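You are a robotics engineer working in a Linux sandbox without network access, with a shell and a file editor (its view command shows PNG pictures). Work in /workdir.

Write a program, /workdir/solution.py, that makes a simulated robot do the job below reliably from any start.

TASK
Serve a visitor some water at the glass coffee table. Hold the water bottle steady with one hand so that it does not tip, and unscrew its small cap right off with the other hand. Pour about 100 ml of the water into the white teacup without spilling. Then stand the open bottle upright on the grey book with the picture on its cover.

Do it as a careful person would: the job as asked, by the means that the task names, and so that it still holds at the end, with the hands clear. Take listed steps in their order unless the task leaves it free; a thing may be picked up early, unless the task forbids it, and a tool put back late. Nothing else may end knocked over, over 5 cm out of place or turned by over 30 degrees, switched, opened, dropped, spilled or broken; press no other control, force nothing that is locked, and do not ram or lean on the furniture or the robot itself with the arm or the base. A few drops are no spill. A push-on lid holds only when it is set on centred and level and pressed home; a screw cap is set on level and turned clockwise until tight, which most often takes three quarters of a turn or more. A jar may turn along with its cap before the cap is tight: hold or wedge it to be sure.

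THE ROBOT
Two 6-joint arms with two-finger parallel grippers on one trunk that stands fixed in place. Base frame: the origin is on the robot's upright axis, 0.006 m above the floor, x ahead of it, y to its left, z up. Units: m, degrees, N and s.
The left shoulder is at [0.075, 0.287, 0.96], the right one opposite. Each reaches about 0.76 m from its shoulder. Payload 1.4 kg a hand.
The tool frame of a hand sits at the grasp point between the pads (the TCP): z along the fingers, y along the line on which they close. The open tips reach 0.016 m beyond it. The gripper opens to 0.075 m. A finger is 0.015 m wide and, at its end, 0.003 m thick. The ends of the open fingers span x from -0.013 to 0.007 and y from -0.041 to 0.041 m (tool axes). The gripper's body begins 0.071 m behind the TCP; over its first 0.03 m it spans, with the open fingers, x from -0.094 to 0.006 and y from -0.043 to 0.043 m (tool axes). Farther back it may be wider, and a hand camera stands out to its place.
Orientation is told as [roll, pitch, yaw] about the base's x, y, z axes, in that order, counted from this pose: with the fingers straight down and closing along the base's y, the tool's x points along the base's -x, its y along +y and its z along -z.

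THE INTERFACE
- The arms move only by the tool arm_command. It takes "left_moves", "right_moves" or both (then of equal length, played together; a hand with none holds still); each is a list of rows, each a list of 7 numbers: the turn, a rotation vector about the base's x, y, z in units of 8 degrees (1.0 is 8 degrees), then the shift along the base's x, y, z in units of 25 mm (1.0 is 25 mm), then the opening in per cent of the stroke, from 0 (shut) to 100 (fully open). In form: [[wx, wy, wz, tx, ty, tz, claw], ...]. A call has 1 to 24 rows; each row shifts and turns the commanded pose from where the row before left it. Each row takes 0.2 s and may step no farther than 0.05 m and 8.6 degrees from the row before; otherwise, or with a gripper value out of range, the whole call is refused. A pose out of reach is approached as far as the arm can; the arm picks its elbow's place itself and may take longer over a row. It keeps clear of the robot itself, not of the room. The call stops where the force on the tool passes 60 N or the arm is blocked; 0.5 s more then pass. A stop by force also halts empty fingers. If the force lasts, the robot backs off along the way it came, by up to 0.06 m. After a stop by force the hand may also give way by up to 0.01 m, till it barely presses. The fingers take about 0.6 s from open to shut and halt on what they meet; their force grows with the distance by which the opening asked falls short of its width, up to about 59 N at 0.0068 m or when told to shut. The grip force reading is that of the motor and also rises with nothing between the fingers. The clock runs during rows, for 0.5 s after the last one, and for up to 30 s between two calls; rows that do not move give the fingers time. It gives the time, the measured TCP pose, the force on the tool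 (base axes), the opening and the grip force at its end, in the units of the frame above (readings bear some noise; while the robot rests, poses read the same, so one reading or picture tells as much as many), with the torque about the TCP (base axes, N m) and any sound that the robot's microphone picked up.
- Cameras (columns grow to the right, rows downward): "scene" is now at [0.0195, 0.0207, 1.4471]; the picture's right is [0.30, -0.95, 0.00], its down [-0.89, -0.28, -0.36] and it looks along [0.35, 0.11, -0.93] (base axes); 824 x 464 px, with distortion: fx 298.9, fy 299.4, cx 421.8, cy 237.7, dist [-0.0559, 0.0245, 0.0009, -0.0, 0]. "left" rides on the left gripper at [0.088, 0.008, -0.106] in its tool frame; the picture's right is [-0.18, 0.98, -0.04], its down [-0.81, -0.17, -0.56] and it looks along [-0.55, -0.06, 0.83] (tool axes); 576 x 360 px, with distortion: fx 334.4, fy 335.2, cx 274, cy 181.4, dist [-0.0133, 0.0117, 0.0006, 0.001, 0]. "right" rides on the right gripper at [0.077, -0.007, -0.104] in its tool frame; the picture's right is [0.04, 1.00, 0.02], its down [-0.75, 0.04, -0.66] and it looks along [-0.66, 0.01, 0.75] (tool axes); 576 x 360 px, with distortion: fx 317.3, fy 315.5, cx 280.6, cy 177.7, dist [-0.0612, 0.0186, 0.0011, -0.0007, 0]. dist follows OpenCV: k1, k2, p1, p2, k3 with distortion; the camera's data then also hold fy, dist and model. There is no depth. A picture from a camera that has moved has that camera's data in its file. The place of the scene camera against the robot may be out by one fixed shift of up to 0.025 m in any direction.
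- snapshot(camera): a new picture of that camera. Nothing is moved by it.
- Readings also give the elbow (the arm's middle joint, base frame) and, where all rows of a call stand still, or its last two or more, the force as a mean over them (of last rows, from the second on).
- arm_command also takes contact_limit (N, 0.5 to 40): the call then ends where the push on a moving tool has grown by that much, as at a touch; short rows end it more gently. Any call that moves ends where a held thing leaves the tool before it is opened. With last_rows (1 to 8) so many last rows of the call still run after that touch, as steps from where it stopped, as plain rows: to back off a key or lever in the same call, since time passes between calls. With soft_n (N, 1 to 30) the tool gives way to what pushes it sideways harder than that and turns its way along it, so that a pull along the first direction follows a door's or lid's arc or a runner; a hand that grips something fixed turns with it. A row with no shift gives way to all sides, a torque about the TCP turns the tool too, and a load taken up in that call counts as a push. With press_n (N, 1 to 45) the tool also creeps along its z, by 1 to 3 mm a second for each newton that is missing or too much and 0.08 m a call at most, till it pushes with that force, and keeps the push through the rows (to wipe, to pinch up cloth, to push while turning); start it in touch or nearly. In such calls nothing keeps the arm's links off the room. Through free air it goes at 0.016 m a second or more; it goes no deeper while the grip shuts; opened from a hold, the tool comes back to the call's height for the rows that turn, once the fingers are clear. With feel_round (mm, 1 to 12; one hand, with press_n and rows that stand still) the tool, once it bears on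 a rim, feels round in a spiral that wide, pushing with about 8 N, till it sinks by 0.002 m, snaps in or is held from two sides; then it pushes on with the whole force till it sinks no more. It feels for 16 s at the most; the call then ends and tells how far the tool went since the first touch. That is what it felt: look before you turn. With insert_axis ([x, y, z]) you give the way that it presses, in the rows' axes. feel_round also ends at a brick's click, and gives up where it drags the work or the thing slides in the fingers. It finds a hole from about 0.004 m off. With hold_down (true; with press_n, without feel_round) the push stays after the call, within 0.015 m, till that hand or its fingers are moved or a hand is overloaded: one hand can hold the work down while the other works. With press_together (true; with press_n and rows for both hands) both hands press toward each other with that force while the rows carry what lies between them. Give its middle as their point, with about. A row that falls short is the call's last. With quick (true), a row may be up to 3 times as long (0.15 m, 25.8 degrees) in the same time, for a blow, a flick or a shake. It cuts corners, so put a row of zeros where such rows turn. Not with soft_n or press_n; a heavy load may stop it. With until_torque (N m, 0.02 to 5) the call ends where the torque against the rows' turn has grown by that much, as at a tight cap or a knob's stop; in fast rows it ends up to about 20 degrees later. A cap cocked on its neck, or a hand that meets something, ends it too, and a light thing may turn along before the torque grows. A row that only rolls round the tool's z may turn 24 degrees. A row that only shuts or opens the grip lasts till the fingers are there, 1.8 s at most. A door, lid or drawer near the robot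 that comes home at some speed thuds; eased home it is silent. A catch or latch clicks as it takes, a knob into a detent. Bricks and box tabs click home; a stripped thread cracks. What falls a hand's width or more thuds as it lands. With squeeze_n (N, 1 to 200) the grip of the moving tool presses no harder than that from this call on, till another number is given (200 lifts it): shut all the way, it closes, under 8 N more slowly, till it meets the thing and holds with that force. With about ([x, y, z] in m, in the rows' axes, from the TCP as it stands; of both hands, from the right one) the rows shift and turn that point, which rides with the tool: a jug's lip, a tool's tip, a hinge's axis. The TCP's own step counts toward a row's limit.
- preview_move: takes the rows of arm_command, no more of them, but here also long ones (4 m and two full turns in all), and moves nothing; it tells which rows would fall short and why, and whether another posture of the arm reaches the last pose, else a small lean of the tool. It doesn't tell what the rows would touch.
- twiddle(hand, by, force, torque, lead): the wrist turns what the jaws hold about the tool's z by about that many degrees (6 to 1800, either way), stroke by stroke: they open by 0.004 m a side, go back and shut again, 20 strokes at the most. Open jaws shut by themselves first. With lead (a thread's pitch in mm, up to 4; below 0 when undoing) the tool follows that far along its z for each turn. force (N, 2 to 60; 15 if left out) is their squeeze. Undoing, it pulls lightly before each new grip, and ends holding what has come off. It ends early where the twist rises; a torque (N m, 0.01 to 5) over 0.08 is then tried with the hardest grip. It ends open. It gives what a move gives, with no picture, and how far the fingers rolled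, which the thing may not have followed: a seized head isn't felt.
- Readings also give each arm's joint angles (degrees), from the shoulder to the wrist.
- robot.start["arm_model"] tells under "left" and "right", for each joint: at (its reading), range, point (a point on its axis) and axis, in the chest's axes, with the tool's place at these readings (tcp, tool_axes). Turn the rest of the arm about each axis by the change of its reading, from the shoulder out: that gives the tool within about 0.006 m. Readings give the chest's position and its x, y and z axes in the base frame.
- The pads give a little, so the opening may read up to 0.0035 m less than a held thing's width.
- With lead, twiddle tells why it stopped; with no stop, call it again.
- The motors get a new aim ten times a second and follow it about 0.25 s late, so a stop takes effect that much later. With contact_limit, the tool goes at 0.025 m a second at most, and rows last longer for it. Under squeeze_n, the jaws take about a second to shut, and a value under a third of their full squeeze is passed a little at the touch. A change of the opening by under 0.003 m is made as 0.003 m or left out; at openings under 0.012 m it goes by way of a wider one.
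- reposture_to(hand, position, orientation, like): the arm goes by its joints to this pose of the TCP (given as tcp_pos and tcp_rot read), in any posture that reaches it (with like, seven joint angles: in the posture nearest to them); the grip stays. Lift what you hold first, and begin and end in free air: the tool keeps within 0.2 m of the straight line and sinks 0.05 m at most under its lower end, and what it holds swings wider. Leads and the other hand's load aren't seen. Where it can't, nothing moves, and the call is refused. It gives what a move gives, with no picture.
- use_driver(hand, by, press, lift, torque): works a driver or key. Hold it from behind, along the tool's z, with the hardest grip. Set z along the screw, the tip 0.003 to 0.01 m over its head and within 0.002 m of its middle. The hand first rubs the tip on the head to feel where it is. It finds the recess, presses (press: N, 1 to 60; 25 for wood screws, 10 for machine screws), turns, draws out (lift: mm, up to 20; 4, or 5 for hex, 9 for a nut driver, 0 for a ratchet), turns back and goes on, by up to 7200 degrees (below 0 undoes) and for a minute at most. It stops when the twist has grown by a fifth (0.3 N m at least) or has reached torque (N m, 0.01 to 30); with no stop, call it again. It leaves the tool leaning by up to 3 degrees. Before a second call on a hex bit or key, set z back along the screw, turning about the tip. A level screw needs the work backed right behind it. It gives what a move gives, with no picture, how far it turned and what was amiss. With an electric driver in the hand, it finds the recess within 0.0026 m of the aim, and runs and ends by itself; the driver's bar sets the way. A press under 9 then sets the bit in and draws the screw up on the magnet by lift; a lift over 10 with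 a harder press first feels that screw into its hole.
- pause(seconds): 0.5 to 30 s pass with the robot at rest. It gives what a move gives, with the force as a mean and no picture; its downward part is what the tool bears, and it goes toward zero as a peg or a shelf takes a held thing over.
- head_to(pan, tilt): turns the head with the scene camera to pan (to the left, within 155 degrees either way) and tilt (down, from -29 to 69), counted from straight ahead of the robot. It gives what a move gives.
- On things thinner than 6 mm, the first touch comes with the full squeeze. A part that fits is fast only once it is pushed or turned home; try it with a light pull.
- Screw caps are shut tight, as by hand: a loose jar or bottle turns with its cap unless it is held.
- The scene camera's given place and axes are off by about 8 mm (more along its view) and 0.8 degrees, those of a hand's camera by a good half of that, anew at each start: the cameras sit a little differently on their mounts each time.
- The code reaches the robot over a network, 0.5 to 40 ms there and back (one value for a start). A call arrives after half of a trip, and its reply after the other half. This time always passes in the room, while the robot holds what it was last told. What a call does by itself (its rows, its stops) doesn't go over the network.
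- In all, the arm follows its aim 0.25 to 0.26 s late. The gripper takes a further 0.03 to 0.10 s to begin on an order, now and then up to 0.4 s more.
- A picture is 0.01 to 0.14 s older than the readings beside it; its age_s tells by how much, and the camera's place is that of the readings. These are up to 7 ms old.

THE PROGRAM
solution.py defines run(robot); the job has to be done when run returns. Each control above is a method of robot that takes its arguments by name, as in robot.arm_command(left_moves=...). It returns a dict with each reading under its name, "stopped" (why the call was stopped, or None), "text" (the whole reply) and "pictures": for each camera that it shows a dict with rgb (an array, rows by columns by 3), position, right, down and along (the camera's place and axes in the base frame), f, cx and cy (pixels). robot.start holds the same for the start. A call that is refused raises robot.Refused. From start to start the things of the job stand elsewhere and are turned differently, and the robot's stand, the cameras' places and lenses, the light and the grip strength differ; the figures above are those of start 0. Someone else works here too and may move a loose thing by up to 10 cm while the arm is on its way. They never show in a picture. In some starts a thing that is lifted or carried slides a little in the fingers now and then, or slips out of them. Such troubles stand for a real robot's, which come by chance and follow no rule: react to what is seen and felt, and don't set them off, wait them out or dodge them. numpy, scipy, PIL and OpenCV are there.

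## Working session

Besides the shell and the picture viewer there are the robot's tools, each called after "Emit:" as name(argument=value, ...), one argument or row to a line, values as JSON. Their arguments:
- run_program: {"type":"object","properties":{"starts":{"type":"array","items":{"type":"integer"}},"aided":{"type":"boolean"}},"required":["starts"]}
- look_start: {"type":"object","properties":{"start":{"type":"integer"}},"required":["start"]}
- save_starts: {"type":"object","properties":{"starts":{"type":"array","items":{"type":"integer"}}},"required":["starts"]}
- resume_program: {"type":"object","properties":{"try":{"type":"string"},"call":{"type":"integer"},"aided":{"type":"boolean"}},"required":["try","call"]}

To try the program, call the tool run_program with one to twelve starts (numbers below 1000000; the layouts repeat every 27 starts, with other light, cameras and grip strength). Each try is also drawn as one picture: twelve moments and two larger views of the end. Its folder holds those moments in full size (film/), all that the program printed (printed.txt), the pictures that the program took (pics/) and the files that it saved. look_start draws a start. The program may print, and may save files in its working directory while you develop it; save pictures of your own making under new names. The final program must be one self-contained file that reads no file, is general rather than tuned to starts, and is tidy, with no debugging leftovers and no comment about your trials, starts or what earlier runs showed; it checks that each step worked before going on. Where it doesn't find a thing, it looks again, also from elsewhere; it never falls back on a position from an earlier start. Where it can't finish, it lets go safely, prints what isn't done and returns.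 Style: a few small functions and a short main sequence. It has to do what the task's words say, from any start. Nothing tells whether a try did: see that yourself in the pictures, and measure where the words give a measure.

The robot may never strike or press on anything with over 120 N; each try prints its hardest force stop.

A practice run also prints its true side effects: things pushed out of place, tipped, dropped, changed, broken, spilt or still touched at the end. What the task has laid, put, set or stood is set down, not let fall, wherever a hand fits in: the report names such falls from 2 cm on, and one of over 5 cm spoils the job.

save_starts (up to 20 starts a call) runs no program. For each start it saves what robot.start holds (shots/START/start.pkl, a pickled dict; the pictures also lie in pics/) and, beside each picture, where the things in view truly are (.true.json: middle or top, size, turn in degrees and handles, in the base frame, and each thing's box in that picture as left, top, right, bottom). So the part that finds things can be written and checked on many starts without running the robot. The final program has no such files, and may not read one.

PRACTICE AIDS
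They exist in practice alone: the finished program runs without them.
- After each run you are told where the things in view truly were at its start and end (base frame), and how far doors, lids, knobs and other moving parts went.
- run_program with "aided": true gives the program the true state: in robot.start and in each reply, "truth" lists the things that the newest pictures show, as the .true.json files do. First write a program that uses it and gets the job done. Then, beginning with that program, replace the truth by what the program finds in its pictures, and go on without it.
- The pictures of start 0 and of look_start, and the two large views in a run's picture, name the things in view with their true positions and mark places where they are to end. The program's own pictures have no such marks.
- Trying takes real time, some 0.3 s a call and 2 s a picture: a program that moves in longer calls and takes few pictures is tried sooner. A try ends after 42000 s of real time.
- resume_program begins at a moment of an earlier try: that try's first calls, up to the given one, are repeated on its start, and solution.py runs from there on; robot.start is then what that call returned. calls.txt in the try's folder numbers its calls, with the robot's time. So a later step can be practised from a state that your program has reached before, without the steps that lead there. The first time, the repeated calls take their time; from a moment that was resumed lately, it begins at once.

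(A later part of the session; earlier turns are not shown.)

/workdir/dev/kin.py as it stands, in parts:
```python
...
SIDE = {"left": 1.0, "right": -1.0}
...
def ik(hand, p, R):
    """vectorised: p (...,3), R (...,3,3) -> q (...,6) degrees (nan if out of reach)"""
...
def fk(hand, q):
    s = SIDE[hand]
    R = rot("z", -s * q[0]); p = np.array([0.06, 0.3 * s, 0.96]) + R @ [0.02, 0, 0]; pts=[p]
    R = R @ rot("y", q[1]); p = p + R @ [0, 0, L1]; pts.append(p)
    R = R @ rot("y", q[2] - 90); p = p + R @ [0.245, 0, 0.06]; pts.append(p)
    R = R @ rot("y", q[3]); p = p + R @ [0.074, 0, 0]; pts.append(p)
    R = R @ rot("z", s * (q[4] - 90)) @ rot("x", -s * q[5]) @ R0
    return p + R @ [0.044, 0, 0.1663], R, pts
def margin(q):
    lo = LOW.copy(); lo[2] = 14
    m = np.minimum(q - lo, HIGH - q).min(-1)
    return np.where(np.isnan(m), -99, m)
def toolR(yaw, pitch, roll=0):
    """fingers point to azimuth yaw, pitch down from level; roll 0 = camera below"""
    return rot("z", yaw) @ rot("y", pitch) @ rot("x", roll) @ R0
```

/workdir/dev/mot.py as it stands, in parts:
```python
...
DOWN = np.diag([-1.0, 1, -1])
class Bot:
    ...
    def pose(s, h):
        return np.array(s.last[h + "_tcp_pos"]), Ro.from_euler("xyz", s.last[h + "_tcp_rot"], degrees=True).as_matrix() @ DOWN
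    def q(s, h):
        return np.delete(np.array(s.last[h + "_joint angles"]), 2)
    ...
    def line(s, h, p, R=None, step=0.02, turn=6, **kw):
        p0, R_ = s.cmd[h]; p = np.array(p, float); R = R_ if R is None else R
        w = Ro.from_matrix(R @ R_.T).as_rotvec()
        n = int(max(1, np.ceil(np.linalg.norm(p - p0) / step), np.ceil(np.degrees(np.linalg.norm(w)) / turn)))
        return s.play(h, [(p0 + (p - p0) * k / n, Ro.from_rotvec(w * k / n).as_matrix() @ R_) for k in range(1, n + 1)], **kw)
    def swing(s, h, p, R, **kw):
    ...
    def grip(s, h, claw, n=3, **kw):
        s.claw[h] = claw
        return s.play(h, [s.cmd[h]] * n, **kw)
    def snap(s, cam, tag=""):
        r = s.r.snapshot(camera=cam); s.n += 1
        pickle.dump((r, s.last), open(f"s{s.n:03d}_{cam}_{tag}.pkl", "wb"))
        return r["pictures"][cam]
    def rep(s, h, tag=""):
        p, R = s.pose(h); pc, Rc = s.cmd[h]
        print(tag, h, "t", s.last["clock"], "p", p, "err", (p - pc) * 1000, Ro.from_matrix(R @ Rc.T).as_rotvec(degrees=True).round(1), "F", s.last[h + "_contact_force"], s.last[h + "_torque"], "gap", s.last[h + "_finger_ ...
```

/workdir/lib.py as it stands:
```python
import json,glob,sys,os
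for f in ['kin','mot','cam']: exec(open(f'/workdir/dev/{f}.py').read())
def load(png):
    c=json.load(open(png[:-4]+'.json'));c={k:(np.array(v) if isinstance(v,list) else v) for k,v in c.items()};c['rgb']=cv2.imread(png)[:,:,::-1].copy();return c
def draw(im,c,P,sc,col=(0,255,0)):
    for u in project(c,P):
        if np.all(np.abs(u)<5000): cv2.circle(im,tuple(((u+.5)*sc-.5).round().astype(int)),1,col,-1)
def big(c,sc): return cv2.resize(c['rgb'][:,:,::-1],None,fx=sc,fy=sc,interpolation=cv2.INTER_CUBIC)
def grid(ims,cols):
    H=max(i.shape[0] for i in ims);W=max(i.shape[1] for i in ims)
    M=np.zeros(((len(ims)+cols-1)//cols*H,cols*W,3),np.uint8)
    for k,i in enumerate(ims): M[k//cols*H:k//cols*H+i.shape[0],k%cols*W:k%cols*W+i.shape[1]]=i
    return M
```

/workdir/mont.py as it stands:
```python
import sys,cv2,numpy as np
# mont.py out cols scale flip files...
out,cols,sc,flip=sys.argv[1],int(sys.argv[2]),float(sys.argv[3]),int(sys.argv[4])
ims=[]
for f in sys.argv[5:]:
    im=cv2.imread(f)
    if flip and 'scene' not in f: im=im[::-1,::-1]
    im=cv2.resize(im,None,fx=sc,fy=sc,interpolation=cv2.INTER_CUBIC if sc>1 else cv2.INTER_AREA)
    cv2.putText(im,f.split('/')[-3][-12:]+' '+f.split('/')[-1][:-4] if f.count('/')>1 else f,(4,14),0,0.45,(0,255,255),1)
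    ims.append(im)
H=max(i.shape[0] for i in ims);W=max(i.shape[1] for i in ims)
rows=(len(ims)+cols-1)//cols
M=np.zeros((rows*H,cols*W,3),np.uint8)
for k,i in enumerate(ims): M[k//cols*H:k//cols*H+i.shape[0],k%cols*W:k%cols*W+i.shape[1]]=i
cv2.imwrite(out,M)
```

View /workdir/v/a.png

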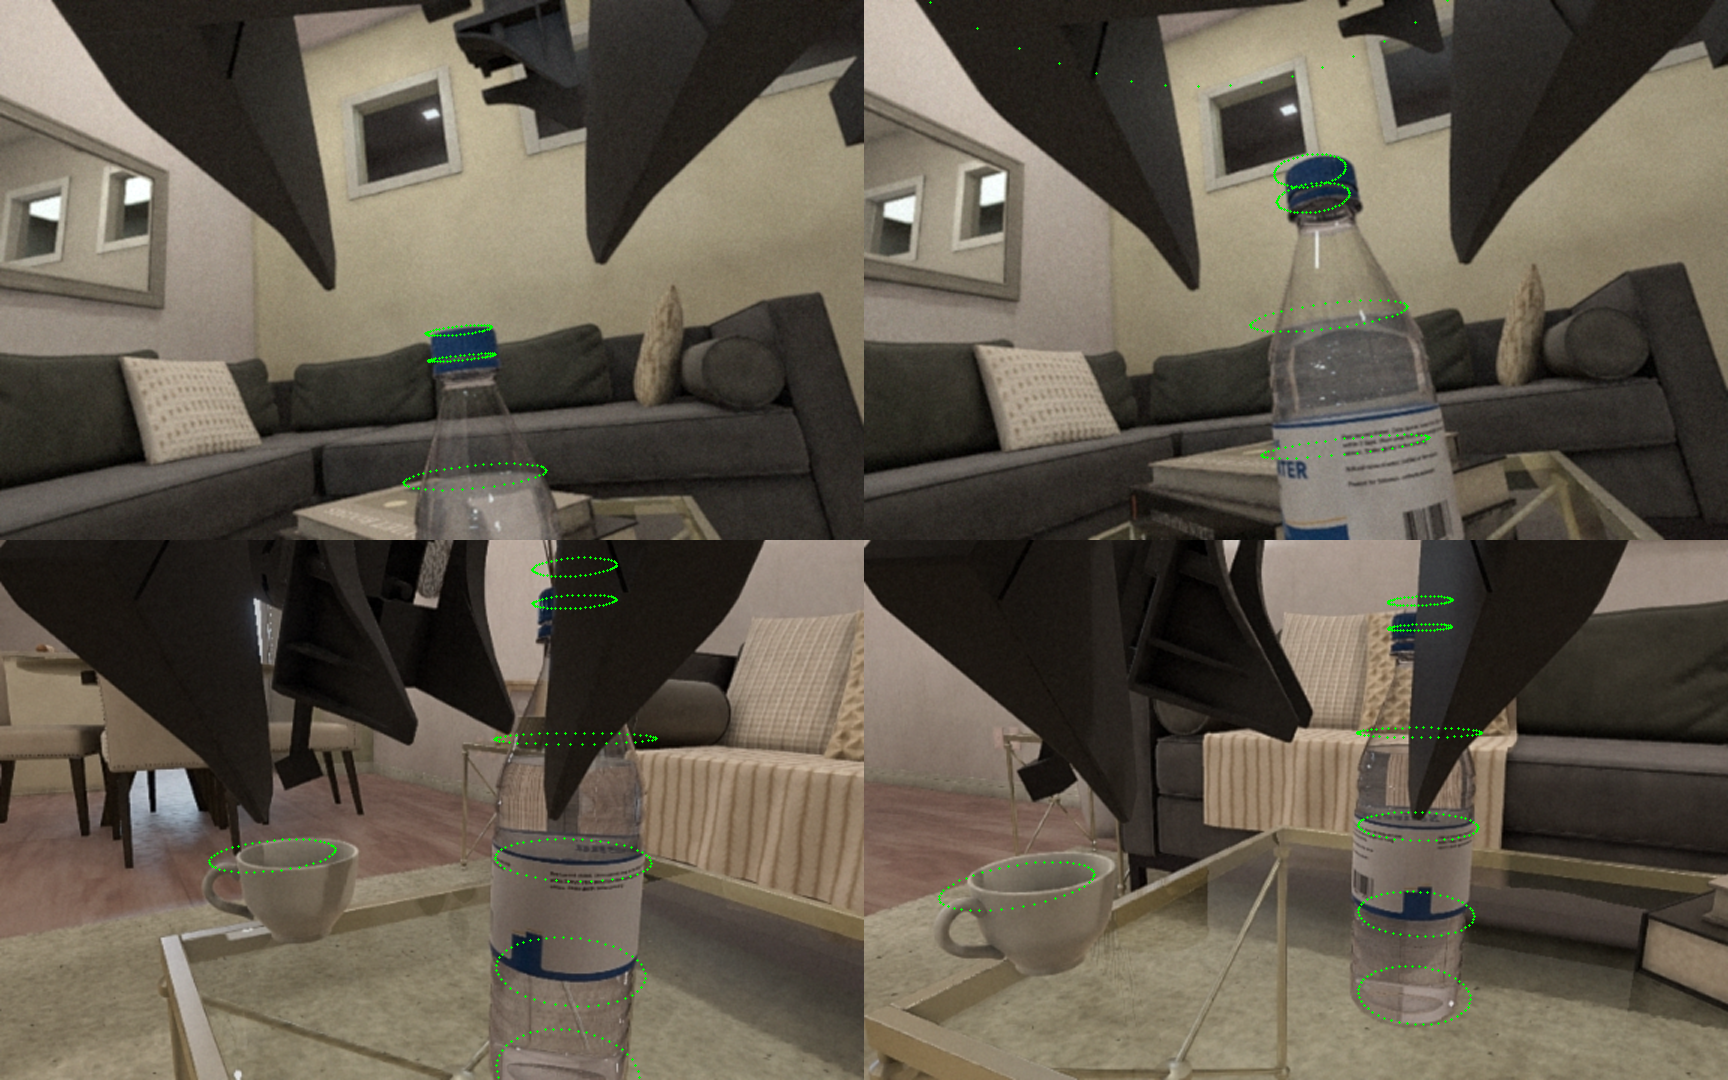

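```bash
cd /workdir; cat >> dev/mot.py <<'E'
    def settle(s, h, p, R, n=3, tag=""):
        qt = ik(h, np.array(p, float), R)
        for i in range(n):
            qc = ik(h, *s.cmd[h]); e = qt - s.q(h)
            print("   settle", tag, "cmd-meas", (qc - s.q(h)).round(1), "err", e.round(1), ((s.pose(h)[0] - p) * 1000).round(1))
            if np.linalg.norm(s.pose(h)[0] - p) < 0.0012 and abs(e).max() < 0.8: break
            s.line(h, *fk(h, qc + e)[:2])
def truth(r, name):
    return next((t for t in r.get("truth", []) if t["name"] == name), None)
def extra(r):
    return [l for l in r["text"].split("\n") if not l.startswith(("left_", "right_", "chest", "head", "clock"))]
E
cat > dev/e2.py <<'E'
def run(robot):
    b = Bot(robot)
    robot.head_to(pan=0, tilt=65)
    t = truth(robot.start, "water bottle"); T = t["foot_top_z"][0]
    B = np.array([*t["centre"][:2], T + 0.105])
    R = toolR(-80, 20); f = np.array([R[0,2], R[1,2], 0]); f /= np.linalg.norm(f)
    def st(tag):
        r = robot.snapshot(camera="scene"); print(tag, truth(r, "water bottle"), truth(r, "lid"), extra(b.last)); return r
    b.swing("left", B - 0.07 * f + [0, 0, 0.1], R); b.rep("left")
    b.line("left", B - 0.07 * f+ [0, 0, 0.03]); b.settle("left", B - 0.07 * f+ [0, 0, 0.03], R)
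    b.snap("left")
    b.line("left", B, step=0.01); b.settle("left", B, R); b.rep("left")
    b.snap("left"); st("pre")
    b.grip("left", 0, 6, squeeze_n=35); b.rep("left"); st("gripped")
    b.snap("left")
    b.line("left", B + [0, 0, 0.05], step=0.01); b.rep("left"); st("lifted")
    W = np.array([0.40, -0.04, T + 0.105]); R = toolR(-95, 20)
    b.line("left", W + [0, 0, 0.05], R, step=0.01, turn=3); b.settle("left", W + [0, 0, 0.05], R); b.rep("left"); r = st("moved")
    b.snap("left")
    L = np.array(truth(r, "lid")["centre"])
    Rr = toolR(40, 90)
    b.swing("right", L + [0, 0, 0.08], Rr); b.settle("right", L + [0, 0, 0.08], Rr); b.snap("right"); b.snap("left")
    b.line("right", L + [0, 0, 0.035]); b.settle("right", L + [0, 0, 0.035], Rr); b.snap("right"); b.snap("left")
    b.line("right", L + [0, 0, 0.007]); b.settle("right", L + [0, 0, 0.007], Rr); b.snap("right"); b.snap("left"); b.rep("right"); st("at cap")
    for i in range(3):
        b.last = robot.twiddle(hand="right", by=-360, force=30, torque=2.0, lead=-3); print(extra(b.last), b.last["stopped"]); b.rep("right"); b.rep("left")
        r = robot.snapshot(camera="right"); print(truth(r, "water bottle"), truth(r, "lid")); b.snap("left")
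        if b.last["right_finger_gap"] < 0.034: break
E
cat dev/kin.py dev/mot.py dev/e2.py > solution.py
```

```text
(no output)
```

Emit:
run_program(
  starts=[16],
  aided=true,
)

```text
start 16: the program ran to its end; ended at 91 s after 45 calls; force stops 0; side effects: water bottle is still touched; picture: runs/005_start16/film.png
truly, at the start (base frame, m): water bottle middle [0.488, -0.051, 0.51], turned 112.0 degrees; teacup middle [0.418, 0.175, 0.435], turned 170.0 degrees; grey design book middle [0.648, -0.377, 0.458], turned -33.0 degrees; lid middle [0.488, -0.051, 0.614], turned 112.0 degrees
truly, at the end (base frame, m): water bottle middle [0.386, -0.028, 0.534], turned 101.0 degrees; teacup middle [0.418, 0.175, 0.435], turned 170.0 degrees; grey design book middle [0.648, -0.377, 0.458], turned -33.0 degrees; lid middle [0.391, -0.044, 0.637], turned -157.0 degrees; glass coffee table middle [0.608, -0.228, 0.202], turned -88.0 degrees; grey design book cover middle [0.649, -0.376, 0.469], turned to -0.0 degrees (shut 0.0, open 175.0)
truly, parts that move: grey design book cover turns from 0 (shut) to 175 (open) degrees: -0 at the start, -0 to -0 on the way, -0 at the end; black photo book cover turns from 0 (shut) to 175 (open) degrees: -0 at the start, -0 to -0 on the way, -0 at the end
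11.9  21.3]
   settle  cmd-meas [  0.1  19.1  -7.2 -10.4  -0.1   0.5] err [ 0.2  1.5 -4.4  1.6  0.1  0.3] [-12.  -10.4  -2.7]
 right t 30.7 p [ 0.3901 -0.0504  0.6663] err [  7.8994   3.1312 118.9964] [ 0.2 -0.5  0.6] F [-2.9, -2.9, 3.6] [0.01, 0.05, 0.02] gap 0.075 0.0 q [37.4 67.4 74.6 39.1 90.  -2.8]
at cap {'name': 'water bottle', 'centre': [0.402, -0.039, 0.56], 'size': [0.064, 0.064, 0.213], 'yaw': 100.0, 'tilt': 0, 'foot_top_z': [0.453, 0.666]} {'name': 'lid', 'centre': [0.402, -0.04, 0.663], 'size': [0.032, 0.032, 0.013], 'yaw': 100.0, 'tilt': 0, 'foot_top_z': [0.657, 0.67]} ['right hand out of reach, approached as far as the arm can: row 1 (row 1: the arm would meet the other arm; short by 0.015 m and 1.0 degrees)', "right joints allow a turn about the tool's z of: [0.0, -50.0]"]
['stopped: the force on the tool changed by as much as was asked; the commanded pose is now the measured one', 'fingers rolled: -101.0', 'strokes: 3'] the force on the tool changed by as much as was asked; the commanded pose is now the measured one
 right t 86.1 p [ 0.3871 -0.0505  0.662 ] err [  4.8994   3.0312 114.6964] [  2.1   3.  120.7] F [0.5, 0.7, -0.7] [-0.03, -0.03, -0.03] gap 0.075 0.1 q [  43.    57.7   97.9   26.8   90.5 -117.3]
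 left t 86.1 p [ 0.3865 -0.0236  0.5333] err [-30.1418  31.2832 -55.1428] [10.5  8.3  4.6] F [1.0, -0.3, -2.4] [-0.02, 0.0, -0.04] gap 0.0587 27.7 q [ 29.6  93.2  87.  -41.3  35.1 -38.4]
{'name': 'water bottle', 'centre': [0.389, -0.024, 0.534], 'size': [0.064, 0.064, 0.213], 'yaw': 102.0, 'tilt': 7, 'foot_top_z': [0.424, 0.645]} {'name': 'lid', 'centre': [0.395, -0.036, 0.638], 'size': [0.032, 0.032, 0.013], 'yaw': -157.0, 'tilt': 7, 'foot_top_z': [0.629, 0.646]}
['fingers rolled: 0.0', 'strokes: 0', 'stopped: the jaws are shut, and hold nothing'] the jaws are shut, and hold nothing
 right t 90.5 p [ 0.3886 -0.0477  0.6615] err [  6.3994   5.8312 114.1964] [  2.1   2.  121.4] F [1.0, 1.6, -2.1] [0.07, 0.02, 0.03] gap 0.0 38.9 q [  43.    57.7   98.    25.8   90.3 -118. ]
 left t 90.5 p [ 0.3846 -0.0254  0.5332] err [-32.0418  29.4832 -55.2428] [10.5  8.2  4.3] F [0.0, -0.7, -2.8] [0.01, -0.02, -0.02] gap 0.0587 27.0 q [ 29.9  93.2  87.  -41.3  35.1 -38.4]
{'name': 'water bottle', 'centre': [0.386, -0.028, 0.534], 'size': [0.064, 0.064, 0.213], 'yaw': 101.0, 'tilt': 10, 'foot_top_z': [0.423, 0.645]} {'name': 'lid', 'centre': [0.391, -0.044, 0.637], 'size': [0.032, 0.032, 0.013], 'yaw': -157.0, 'tilt': 10, 'foot_top_z': [0.628, 0.646]}
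```

```bash
cd /workdir; cut -c1-420 runs/005_start16/printed.txt | head -32; ls runs/005_start16/pics/*.png | xargs -n1 basename | tr '\n' ' '; P=runs/005_start16/pics; python3 mont.py v/a.png 3 1 1 $(ls $P/*left.png $P/*right.png | sort | tail -n +3 | head -12)
```

```text
 left t 5.0 p [0.4762 0.0169 0.613 ] err [ 0.3554 -1.0365  4.    ] [0.4 0.  0.3] F [-0.7, 0.7, 3.8] [0.08, 0.01, -0.02] gap 0.075 0.0 q [ 20.3  82.1  94.2 -50.2  36.2 -30.5]
   settle  cmd-meas [-0.2  1.  -0.6  0.3 -0.7 -0.1] err [-0.2  1.  -0.6  0.3 -0.7 -0.1] [ 4.  -1.8  5.6]
   settle  cmd-meas [-0.2  0.7 -0.7  0.5 -0.5 -0.2] err [ 0.1 -0.3 -0.1  0.3  0.2 -0.2] [-1.8  0.8 -1.6]
   settle  cmd-meas [-0.1  0.5 -0.2  0.1 -0.2 -0.1] err [ 0.1 -0.2  0.5 -0.4  0.3  0.1] [ 0.2 -0.4 -0.7]
   settle  cmd-meas [ 0.1  0.6 -0.2  0.2  0.8  0.1] err [ 0.2  0.5  0.4 -0.7  1.3  0.1] [ 2.1 -2.   5.7]
   settle  cmd-meas [ 0.   0.5 -0.1  0.   0.5 -0.1] err [-0.1 -0.1  0.2 -0.1 -0.2 -0.2] [-0.1 -0.4 -0.9]
 left t 10.6 p [ 0.4879 -0.0514  0.5081] err [ 2.0831 -2.371   4.7838] [-0.5 -0.3 -0.5] F [-3.8, 2.7, 5.8] [0.0, 0.0, -0.04] gap 0.075 0.1 q [ 27.8 111.6  52.  -42.8  42.2 -23.7]
pre {'name': 'water bottle', 'centre': [0.489, -0.053, 0.51], 'size': [0.064, 0.064, 0.213], 'yaw': 117.0, 'tilt': 0, 'foot_top_z': [0.404, 0.617]} {'name': 'lid', 'centre': [0.489, -0.053, 0.614], 'size': [0.032, 0.032, 0.013], 'yaw': 117.0, 'tilt': 0, 'foot_top_z': [0.607, 0.62]} ["left joints allow a turn about the tool's z of: [80.0, -30.0]"]
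 left t 12.9 p [ 0.4874 -0.0517  0.5082] err [ 1.5831 -2.671   4.8838] [-0.5 -0.2 -0.5] F [-0.6, 0.7, 2.7] [0.05, 0.12, 0.01] gap 0.0587 27.2 q [ 27.9 111.6  52.1 -42.8  42.2 -23.6]
gripped {'name': 'water bottle', 'centre': [0.492, -0.052, 0.51], 'size': [0.064, 0.064, 0.213], 'yaw': 116.0, 'tilt': 0, 'foot_top_z': [0.404, 0.617]} {'name': 'lid', 'centre': [0.492, -0.052, 0.614], 'size': [0.032, 0.032, 0.013], 'yaw': 116.0, 'tilt': 0, 'foot_top_z': [0.607, 0.62]} ["left joints allow a turn about the tool's z of: [80.0, -30.0]"]
 left t 14.7 p [ 0.4673 -0.0361  0.5275] err [-20.7  14.9 -31.5] [3.1 4.4 0.8] F [3.6, -2.0, -11.1] [-0.09, -0.04, -0.06] gap 0.0587 27.3 q [ 27.8 100.3  70.2 -43.8  43.8 -24. ]
lifted {'name': 'water bottle', 'centre': [0.47, -0.037, 0.527], 'size': [0.064, 0.064, 0.213], 'yaw': 117.0, 'tilt': 6, 'foot_top_z': [0.417, 0.638]} {'name': 'lid', 'centre': [0.479, -0.043, 0.63], 'size': [0.032, 0.032, 0.013], 'yaw': 117.0, 'tilt': 6, 'foot_top_z': [0.622, 0.639]} ["left joints allow a turn about the tool's z of: [90.0, -120.0]"]
   settle  cmd-meas [ 0.1 -2.3 -0.6 -2.1 -3.2 -0.5] err [ 0.1 -2.3 -0.6 -2.1 -3.2 -0.5] [-14.9  15.9 -27.5]
   settle  cmd-meas [-0.1 -2.  -1.  -2.7 -3.1 -0.5] err [-0.2  0.2 -0.4 -0.7  0.   0. ] [-3.7  0.7 -0.7]
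   settle  cmd-meas [-0.1 -1.9 -0.9 -3.1 -2.8 -0.4] err [-0.   0.1  0.1 -0.4  0.3  0.1] [-0.2 -0.3  1. ]
 left t 18.6 p [ 0.3998 -0.0403  0.56  ] err [-16.8418  14.5832 -28.4428] [4.5 4.6 2.3] F [-0.9, 0.1, -5.0] [0.08, 0.0, 0.11] gap 0.0587 27.0 q [ 29.5  92.1  86.4 -47.1  30.9 -37. ]
moved {'name': 'water bottle', 'centre': [0.401, -0.042, 0.561], 'size': [0.064, 0.064, 0.213], 'yaw': 100.0, 'tilt': 0, 'foot_top_z': [0.454, 0.668]} {'name': 'lid', 'centre': [0.401, -0.041, 0.664], 'size': [0.032, 0.032, 0.013], 'yaw': 100.0, 'tilt': 0, 'foot_top_z': [0.658, 0.671]} ["left joints allow a turn about the tool's z of: [80.0, -160.0]"]
   settle  cmd-meas [ 0.3  1.3 -1.2 -0.1  0.4 -0.3] err [ 0.3  1.3 -1.2 -0.1  0.4 -0.3] [-2.2 -2.3  5.6]
   settle  cmd-meas [ 0.3  1.1 -1.1  0.1  0.3 -0.2] err [-0.  -0.3  0.1  0.2 -0.1  0.1] [ 0.2 -0.2 -1.8]
   settle  cmd-meas [ 0.2  0.8 -1.   0.2  0.2 -0.3] err [-0.  -0.3  0.2  0.1 -0.1 -0. ] [ 0.5  0.6 -1.2]
   settle  cmd-meas [ 0.1  3.7  0.3 -3.4  0.1 -0.3] err [-0.   3.7  0.3 -3.3 -0.1  0.1] [ 3.1  2.  29.8]
   settle  cmd-meas [ 0.1  7.4  0.5 -6.7 -0.  -0.2] err [-0.   3.7  0.3 -3.3 -0.1  0.1] [ 3.1  1.9 29.9]
   settle  cmd-meas [  0.   11.1   0.8 -10.1  -0.1  -0.2] err [-0.   3.7  0.3 -3.3 -0.1  0.1] [ 3.1  1.9 29.9]
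   settle  cmd-meas [ -0.1   9.7   8.1 -16.1  -0.2  -0. ] err [ -0.1   7.8  11.8 -19.8  -0.1   0.2] [ 16.4  12.7 110.1]
   settle  cmd-meas [ -0.1  17.6  -2.8 -12.   -0.2   0.2] err [  0.1   7.9 -10.8   4.1   0.    0.3] [-13.9 -11.9  21.3]
   settle  cmd-meas [  0.1  19.1  -7.2 -10.4  -0.1   0.5] err [ 0.2  1.5 -4.4  1.6  0.1  0.3] [-12.  -10.4  -2.7]
 right t 30.7 p [ 0.3901 -0.0504  0.6663] err [  7.8994   3.1312 118.9964] [ 0.2 -0.5  0.6] F [-2.9, -2.9, 3.6] [0.01, 0.05, 0.02] gap 0.075 0.0 q [37.4 67.4 74.6 39.1 90.  -2.8]
at cap {'name': 'water bottle', 'centre': [0.402, -0.039, 0.56], 'size': [0.064, 0.064, 0.213], 'yaw': 100.0, 'tilt': 0, 'foot_top_z': [0.453, 0.666]} {'name': 'lid', 'centre': [0.402, -0.04, 0.663], 'size': [0.032, 0.032, 0.013], 'yaw': 100.0, 'tilt': 0, 'foot_top_z': [0.657, 0.67]} ['right hand out of reach, approached as far as the arm can: row 1 (row 1: the arm would meet the other arm; short by 0.015 m and 1.0 d
['stopped: the force on the tool changed by as much as was asked; the commanded pose is now the measured one', 'fingers rolled: -101.0', 'strokes: 3'] the force on the tool changed by as much as was asked; the commanded pose is now the measured one
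 right t 86.1 p [ 0.3871 -0.0505  0.662 ] err [  4.8994   3.0312 114.6964] [  2.1   3.  120.7] F [0.5, 0.7, -0.7] [-0.03, -0.03, -0.03] gap 0.075 0.1 q [  43.    57.7   97.9   26.8   90.5 -117.3]
 left t 86.1 p [ 0.3865 -0.0236  0.5333] err [-30.1418  31.2832 -55.1428] [10.5  8.3  4.6] F [1.0, -0.3, -2.4] [-0.02, 0.0, -0.04] gap 0.0587 27.7 q [ 29.6  93.2  87.  -41.3  35.1 -38.4]
{'name': 'water bottle', 'centre': [0.389, -0.024, 0.534], 'size': [0.064, 0.064, 0.213], 'yaw': 102.0, 'tilt': 7, 'foot_top_z': [0.424, 0.645]} {'name': 'lid', 'centre': [0.395, -0.036, 0.638], 'size': [0.032, 0.032, 0.013], 'yaw': -157.0, 'tilt': 7, 'foot_top_z': [0.629, 0.646]}
000_left.png 000_right.png 000_scene.png 007_left.png 010_left.png 011_scene.png 013_scene.png 014_left.png 016_scene.png 020_scene.png 021_left.png 026_right.png 027_left.png 033_right.png 034_left.png 040_right.png 041_left.png 042_scene.png 045_right.png 046_left.png 048_right.png 049_left.png 
```

View /workdir/v/a.png

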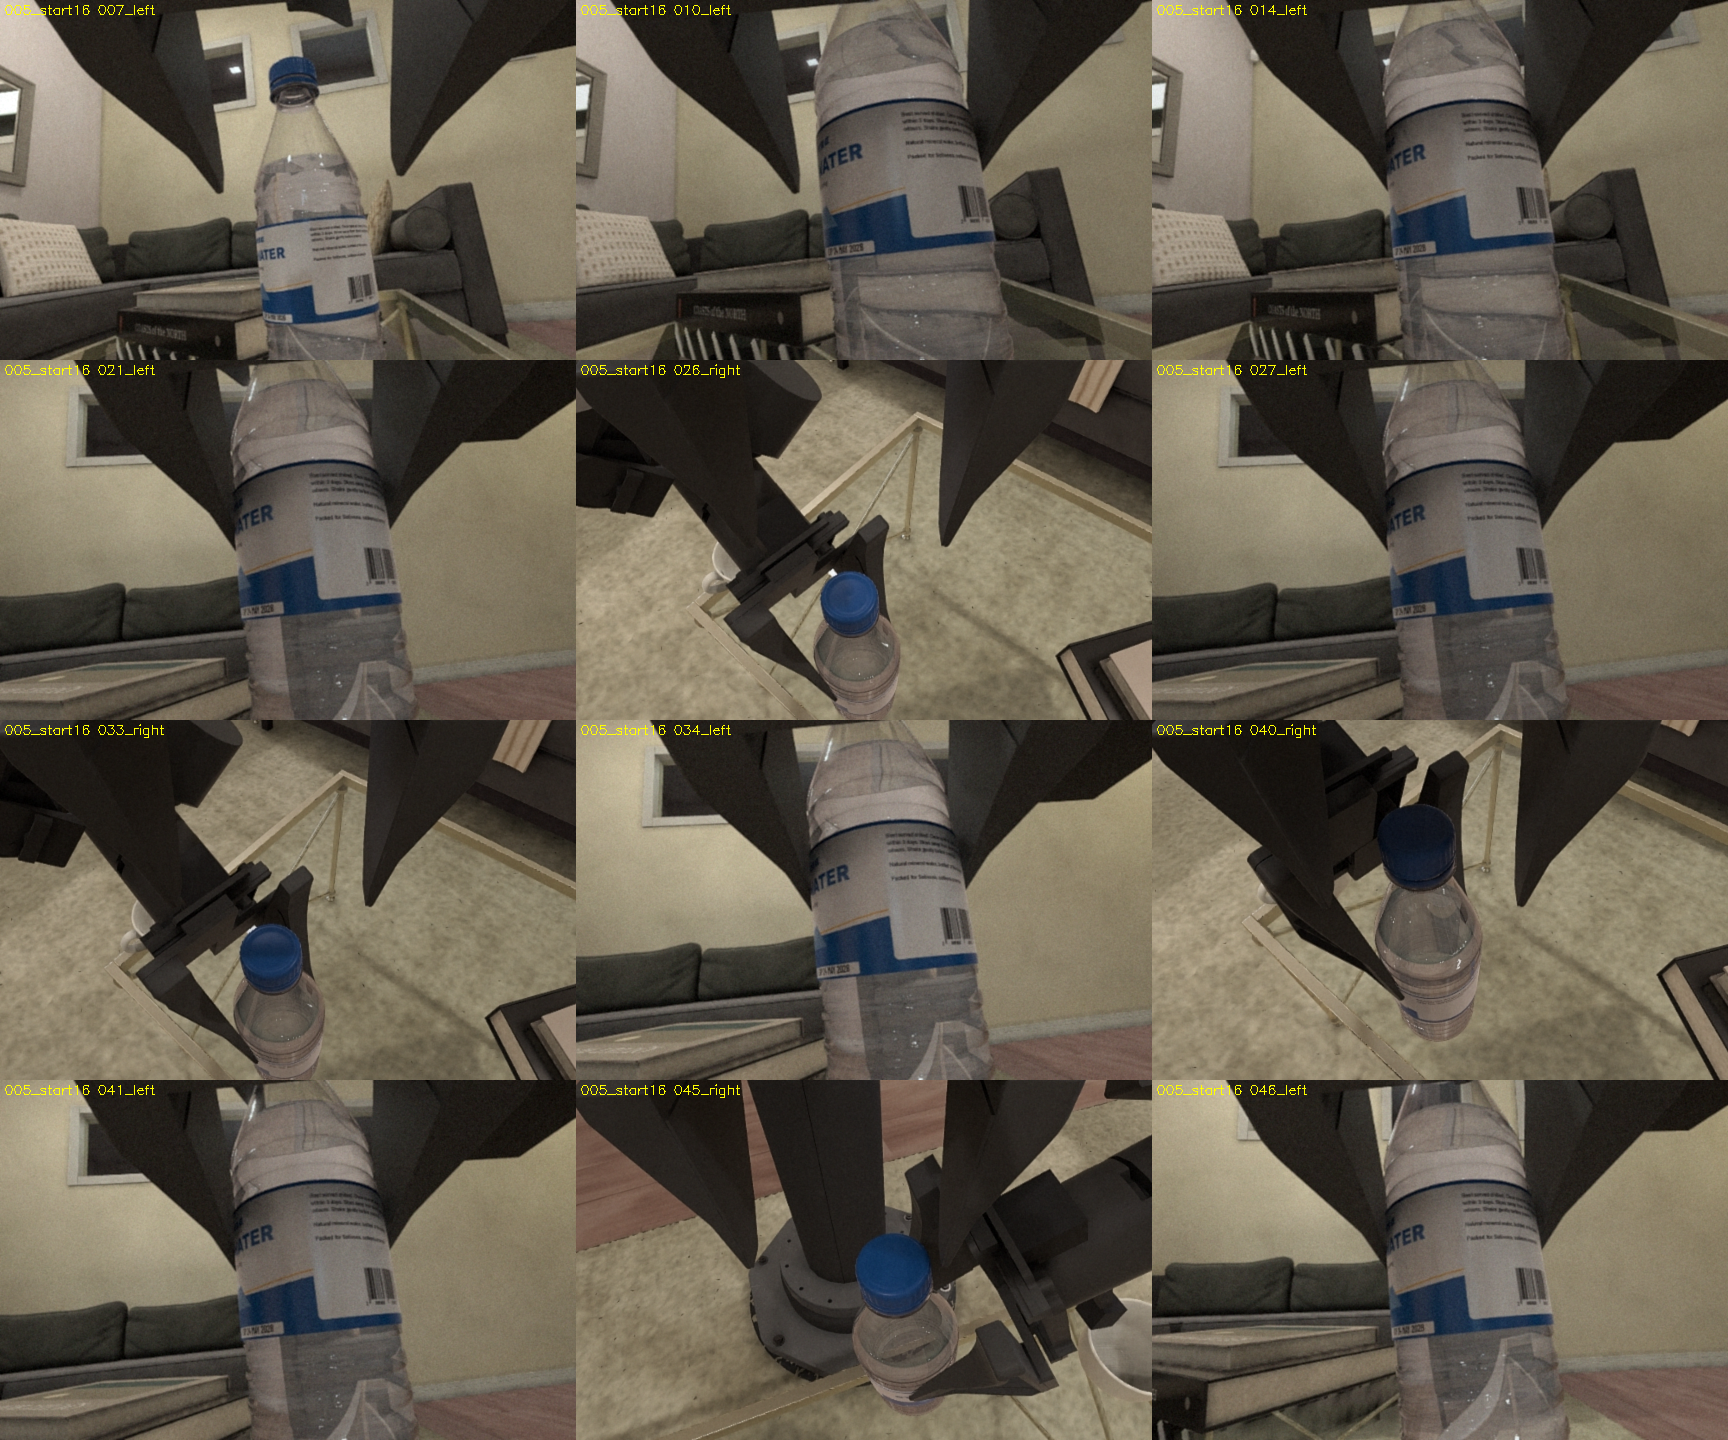

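```bash
cd /workdir; python3 - <<'E'
from lib import *
for h in SIDE:
    A=[]
    for s in range(40):
        d=pickle.load(open(f'shots/{s}/start.pkl','rb'))
        R=Ro.from_euler('xyz',d[h+'_tcp_rot'],degrees=True).as_matrix()@DOWN;c=d['pictures'][h]
        A.append([*((c['position']-d[h+'_tcp_pos'])@R),*(c['along']@R),(c['right']@R)[0],c['f'],c['cx'],c['cy']])
    A=np.array(A);print(h,A.min(0),A.mean(0),A.max(0),sep='\n')
A=np.array([[ (c:=pickle.load(open(f'shots/{s}/start.pkl','rb'))['pictures']['scene'])['f'],*c['position']] for s in range(40)]);print(A.min(0),A.max(0))
E
cat > dev/e3.py <<'E'
def run(robot):
    b = Bot(robot)
    T = 0.50
    def prev(h, p, R, claw):
        p0, R_ = b.cmd[h]
        row = [*map(float, Ro.from_matrix(R @ R_.T).as_rotvec(degrees=True) / 8), *map(float, (p + [0,0,0.1] - p0) / 0.025), claw]
        return robot.preview_move(**{h + "_moves": [row] + [[0,0,0,0,0,-0.2,claw]] * 23})
    first = True
    b.swing("right", [0.36, -0.1, T + 0.33], toolR(40, 90))
    for claw in (100, 56):
      b.grip("right", claw)
      for pitch, g in [(20, 0.105), (20, 0.08), (12, 0.095)]:
        W = np.array([0.33, 0.0, T + g]); b.swing("left", W, toolR(-103, pitch)); print("LEFT", pitch, g, "claw", claw, extra(b.last))
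        for rp in (90, 70):
          out = []
          for yaw in range(-50, 141, 20):
            P = np.array([0.33, 0, T + 0.219]); R = toolR(yaw, rp)
            if margin(ik("right", P, R)) < 0: out.append(f"{yaw}:X"); continue
            r = prev("right", P, R, claw)
            if first: print(r); first = False
            import re
            m = re.search(r"row (\d+): the arm would meet", r["text"]); m2 = re.search(r"rows? (\d+)", r["text"])
            out.append(f"{yaw}:" + (f"{100 - (int(m2.group(1)) - 1) * 5}" if m else "ok" if not m2 else "?" + m2.group(1)))
          print("  ", rp, " ".join(out))
E
cat dev/kin.py dev/mot.py dev/e3.py > solution.py
```

```text
left
[  0.0763   0.0029  -0.1077  -0.6771  -0.13     0.7354  -0.1955 291.7    274.     169.2   ]
[  0.0816   0.0088  -0.1044  -0.6112  -0.0607   0.7865  -0.0981 343.3975 289.305  179.9   ]
[  0.0878   0.0156  -0.1013  -0.5504   0.0054   0.8312  -0.0012 396.4    302.2    190.8   ]
right
[  0.0757  -0.0145  -0.1072  -0.6729  -0.0122   0.737   -0.0201 299.9    275.8    170.4   ]
[  0.081   -0.0082  -0.1041  -0.6093   0.0513   0.7885   0.0913 342.6075 290.155  180.655 ]
[  0.0876  -0.0013  -0.1011  -0.535    0.1318   0.8369   0.1987 393.7    305.3    190.8   ]
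[288.6     -0.0106  -0.059    1.4471] [424.8      0.0499   0.0271   1.4756]
```

Emit:
run_program(
  starts=[24],
  aided=true,
)

```text
start 24: the program ran to its end; ended at 10 s after 129 calls; force stops 0; side effects: none; picture: runs/006_start24/film.png
truly, at the start (base frame, m): water bottle middle [0.597, -0.136, 0.515], turned -134.0 degrees; teacup middle [0.626, 0.117, 0.44], turned -49.0 degrees; grey design book middle [0.654, -0.378, 0.463], turned -95.0 degrees; lid middle [0.597, -0.136, 0.619], turned -134.0 degrees; grey design book cover middle [0.656, -0.378, 0.474], turned to -0.0 degrees (shut 0.0, open 175.0); black photo book cover middle [0.637, -0.392, 0.449], turned to -0.0 degrees (shut 0.0, open 175.0); black photo book middle [0.635, -0.392, 0.43], turned -95.0 degrees
truly, at the end (base frame, m): water bottle middle [0.597, -0.136, 0.515], turned -134.0 degrees; teacup middle [0.626, 0.117, 0.44], turned -49.0 degrees; grey design book middle [0.654, -0.378, 0.463], turned -95.0 degrees; lid middle [0.597, -0.136, 0.619], turned -134.0 degrees
truly, parts that move: grey design book cover turns from 0 (shut) to 175 (open) degrees: -0 at the start, -0 to -0 on the way, -0 at the end; black photo book cover turns from 0 (shut) to 175 (open) degrees: -0 at the start, -0 to -0 on the way, -0 at the end
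, 24 (row 1: the arm would meet the other arm; short by 0.105 m and 90.0 degrees; no clear posture reaches the last pose from here; it does with the tool turned by [11.0, 10.0, 0.0] degrees about the base axes)', 'truth': [{'name': 'water bottle', 'centre': [0.597, -0.136, 0.515], 'size': [0.064, 0.064, 0.213], 'yaw': -134.0, 'tilt': 0, 'foot_top_z': [0.409, 0.622]}, {'name': 'teacup', 'centre': [0.626, 0.117, 0.44], 'size': [0.112, 0.086, 0.062], 'yaw': -49.0, 'tilt': 0, 'foot_top_z': [0.409, 0.471], 'handles': [[0.661, 0.078, 0.449]]}, {'name': 'grey design book', 'centre': [0.654, -0.378, 0.463], 'size': [0.277, 0.214, 0.025], 'yaw': -95.0, 'tilt': 0, 'foot_top_z': [0.45, 0.476]}, {'name': 'lid', 'centre': [0.597, -0.136, 0.619], 'size': [0.032, 0.032, 0.013], 'yaw': -134.0, 'tilt': 0, 'foot_top_z': [0.612, 0.625]}], 'pictures': {}}
   90 -50:100 -30:100 -10:100 10:100 30:100 50:100 70:100 90:100 110:100 130:100
   70 -50:100 -30:100 -10:100 10:100 30:100 50:100 70:100 90:100 110:100 130:100
LEFT 20 0.08 claw 100 ['left hand out of reach, approached as far as the arm can: row 1 (row 1: the arm would meet the other arm; short by 0.023 m and 0.0 degrees)', "left joints allow a turn about the tool's z of: [0.0, -80.0]"]
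   90 -50:100 -30:100 -10:100 10:100 30:100 50:100 70:100 90:100 110:100 130:100
   70 -50:100 -30:100 -10:100 10:100 30:100 50:100 70:100 90:100 110:100 130:100
LEFT 12 0.095 claw 100 ["left joints allow a turn about the tool's z of: [40.0, -80.0]", 'the left forearm leant on something, up to 5 N']
   90 -50:100 -30:100 -10:100 10:100 30:100 50:100 70:100 90:100 110:100 130:100
   70 -50:100 -30:100 -10:100 10:100 30:100 50:100 70:100 90:100 110:100 130:100
LEFT 20 0.105 claw 56 ["left joints allow a turn about the tool's z of: [0.0, -80.0]"]
   90 -50:100 -30:100 -10:100 10:100 30:100 50:100 70:100 90:100 110:100 130:100
   70 -50:100 -30:100 -10:100 10:100 30:100 50:100 70:100 90:100 110:100 130:100
LEFT 20 0.08 claw 56 ["left joints allow a turn about the tool's z of: [0.0, -80.0]", 'the left forearm leant on something, up to 7 N']
   90 -50:100 -30:100 -10:100 10:100 30:100 50:100 70:100 90:100 110:100 130:100
   70 -50:100 -30:100 -10:100 10:100 30:100 50:100 70:100 90:100 110:100 130:100
LEFT 12 0.095 claw 56 ["left joints allow a turn about the tool's z of: [60.0, -80.0]"]
   90 -50:100 -30:100 -10:100 10:100 30:100 50:100 70:100 90:100 110:100 130:100
   70 -50:100 -30:100 -10:100 10:100 30:100 50:100 70:100 90:100 110:100 130:100
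```

```bash
cd /workdir; cut -c1-900 runs/006_start24/printed.txt | head -3
```

```text
LEFT 20 0.105 claw 100 ['left hand out of reach, approached as far as the arm can: row 1 (row 1: the arm would meet the other arm; short by 0.02 m and 5.0 degrees)', "left joints allow a turn about the tool's z of: [0.0, -80.0]"]
{'stopped': None, 'text': 'right hand would fall short: row 1, 2, 3, 4, 5, 6, 7, 8, 9, 10, 11, 12, 13, 14, 15, 16, 17, 18, 19, 20, 21, 22, 23, 24 (row 1: the arm would meet the other arm; short by 0.105 m and 90.0 degrees; no clear posture reaches the last pose from here; it does with the tool turned by [11.0, 10.0, 0.0] degrees about the base axes)', 'right hand would fall short': 'row 1, 2, 3, 4, 5, 6, 7, 8, 9, 10, 11, 12, 13, 14, 15, 16, 17, 18, 19, 20, 21, 22, 23, 24 (row 1: the arm would meet the other arm; short by 0.105 m and 90.0 degrees; no clear posture reaches the last pose from here; it does with the tool turned by [11.0, 10.0, 0.0] degrees about the base axes)', 'truth': [{'name': 'water bottle', 'centre': [0.597, -0.136, 0.515], 'size': [0.064, 0.064, 0.213], 'yaw': -134.0, 'tilt': 0, 'foot_top_z': [0.409, 0.622]}, {'name': 'teacup', 'centre': [0.626, 0.117, 0.44], 'size': 
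   90 -50:100 -30:100 -10:100 10:100 30:100 50:100 70:100 90:100 110:100 130:100
```

View /workdir/runs/006_start24/film.png

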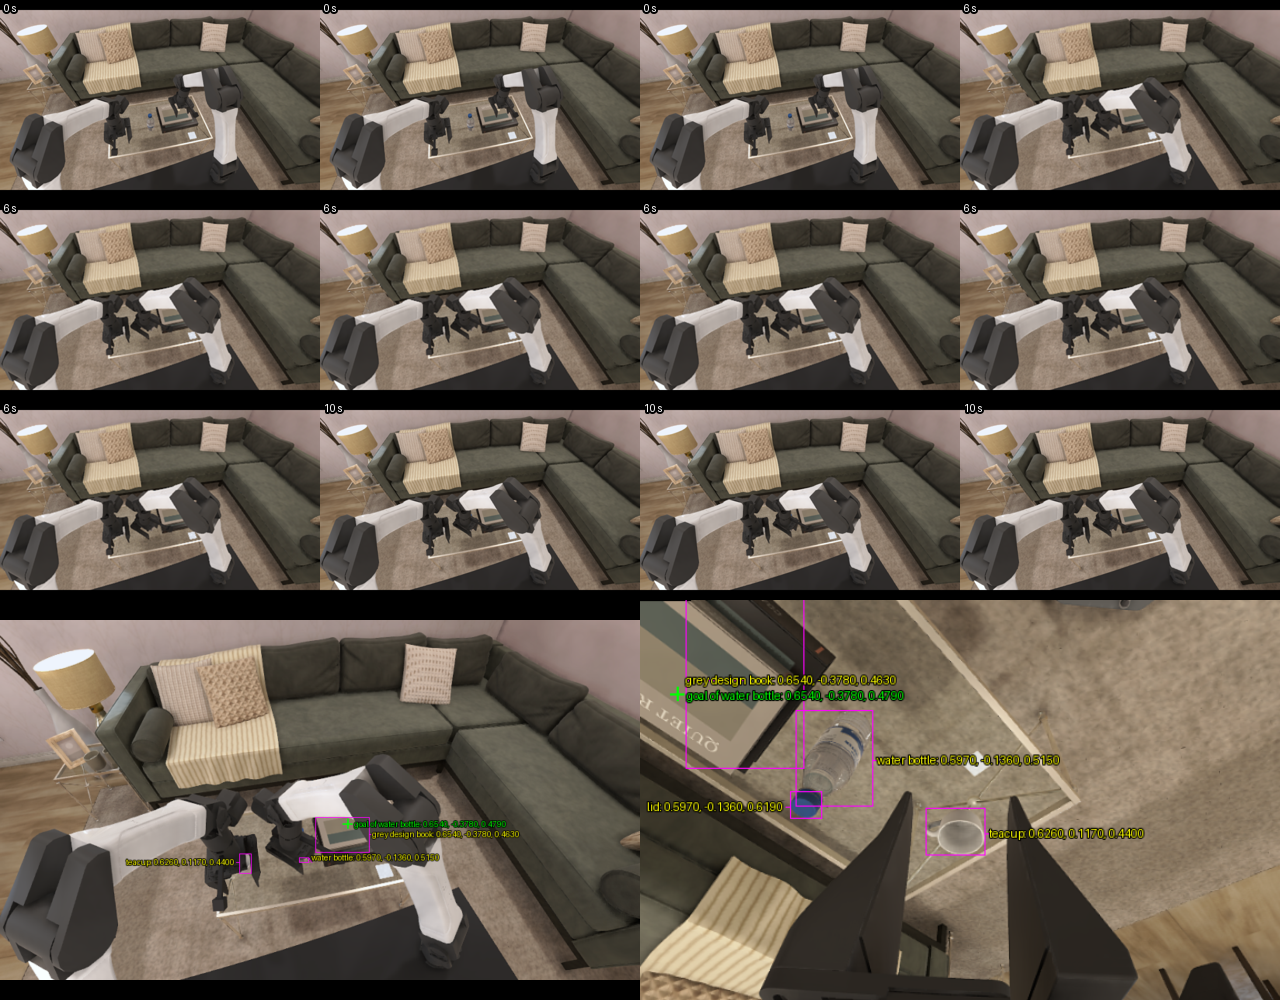

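```bash
cd /workdir; python3 - <<'E'
s=open('dev/e3.py').read()
s=s.replace('''    b.swing("right", [0.36, -0.1, T + 0.33], toolR(40, 90))
''','''    b.swing("left", [0.33, 0.0, T + 0.1], toolR(-103, 20)); b.grip("left", 78)
    b.swing("right", [0.33, -0.03, T + 0.33], toolR(45, 90)); print(extra(b.last))
''').replace("[(20, 0.105), (20, 0.08), (12, 0.095)]","[(20, 0.105), (20, 0.08), (12, 0.095), (28,0.07)]").replace("if first: print(r); first = False","")
open('dev/e3.py','w').write(s)
E
cat dev/kin.py dev/mot.py dev/e3.py > solution.py
```

```text
(no output)
```

Emit:
run_program(
  starts=[24],
  aided=true,
)

```text
start 24: the program ran to its end; ended at 18 s after 173 calls; force stops 0; side effects: none; picture: runs/007_start24/film.png
truly, at the start (base frame, m): water bottle middle [0.597, -0.136, 0.515], turned -134.0 degrees; teacup middle [0.626, 0.117, 0.44], turned -49.0 degrees; grey design book middle [0.654, -0.378, 0.463], turned -95.0 degrees; lid middle [0.597, -0.136, 0.619], turned -134.0 degrees; grey design book cover middle [0.656, -0.378, 0.474], turned to -0.0 degrees (shut 0.0, open 175.0); black photo book cover middle [0.637, -0.392, 0.449], turned to -0.0 degrees (shut 0.0, open 175.0); black photo book middle [0.635, -0.392, 0.43], turned -95.0 degrees
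truly, at the end (base frame, m): water bottle middle [0.597, -0.136, 0.515], turned -134.0 degrees; teacup middle [0.626, 0.117, 0.44], turned -49.0 degrees; grey design book middle [0.654, -0.378, 0.463], turned -95.0 degrees; lid middle [0.597, -0.136, 0.619], turned -134.0 degrees; glass coffee table middle [0.643, -0.206, 0.207], turned -96.0 degrees
truly, parts that move: grey design book cover turns from 0 (shut) to 175 (open) degrees: -0 at the start, -0 to -0 on the way, -0 at the end; black photo book cover turns from 0 (shut) to 175 (open) degrees: -0 at the start, -0 to -0 on the way, -0 at the end
["right joints allow a turn about the tool's z of: [120.0, -30.0]"]
LEFT 20 0.105 claw 100 ["left joints allow a turn about the tool's z of: [60.0, -180.0]"]
   90 -50:ok -30:ok -10:ok 10:-15 30:0 50:95 70:100 90:100 110:100 130:100
   70 -50:100 -30:100 -10:100 10:95 30:80 50:ok 70:ok 90:ok 110:ok 130:ok
LEFT 20 0.08 claw 100 ["left joints allow a turn about the tool's z of: [60.0, -180.0]"]
   90 -50:ok -30:ok -10:ok 10:ok 30:ok 50:75 70:100 90:100 110:100 130:100
   70 -50:100 -30:100 -10:95 10:80 30:60 50:100 70:ok 90:ok 110:ok 130:ok
LEFT 12 0.095 claw 100 ["left joints allow a turn about the tool's z of: [50.0, -160.0]"]
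   90 -50:ok -30:ok -10:ok 10:ok 30:ok 50:40 70:100 90:100 110:100 130:100
   70 -50:95 -30:85 -10:70 10:55 30:100 50:100 70:100 90:ok 110:ok 130:100
LEFT 28 0.07 claw 100 ["left joints allow a turn about the tool's z of: [60.0, -180.0]"]
   90 -50:ok -30:ok -10:ok 10:-10 30:50 50:100 70:100 90:100 110:100 130:100
   70 -50:100 -30:100 -10:100 10:95 30:85 50:60 70:ok 90:ok 110:100 130:100
LEFT 20 0.105 claw 56 ["left joints allow a turn about the tool's z of: [60.0, -180.0]"]
   90 -50:ok -30:ok -10:ok 10:ok 30:ok 50:95 70:100 90:100 110:100 130:100
   70 -50:100 -30:100 -10:100 10:95 30:80 50:ok 70:ok 90:ok 110:ok 130:ok
LEFT 20 0.08 claw 56 ["left joints allow a turn about the tool's z of: [60.0, -180.0]"]
   90 -50:ok -30:ok -10:ok 10:ok 30:ok 50:85 70:100 90:100 110:100 130:100
   70 -50:100 -30:100 -10:95 10:80 30:60 50:ok 70:ok 90:ok 110:ok 130:ok
LEFT 12 0.095 claw 56 ["left joints allow a turn about the tool's z of: [70.0, -160.0]"]
   90 -50:ok -30:ok -10:ok 10:ok 30:ok 50:0 70:100 90:100 110:100 130:100
   70 -50:95 -30:85 -10:70 10:55 30:20 50:ok 70:ok 90:ok 110:ok 130:ok
LEFT 28 0.07 claw 56 ["left joints allow a turn about the tool's z of: [60.0, -180.0]"]
   90 -50:ok -30:ok -10:ok 10:ok 30:50 50:100 70:100 90:100 110:100 130:100
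   70 -50:100 -30:100 -10:100 10:95 30:85 50:65 70:ok 90:ok 110:100 130:100
```

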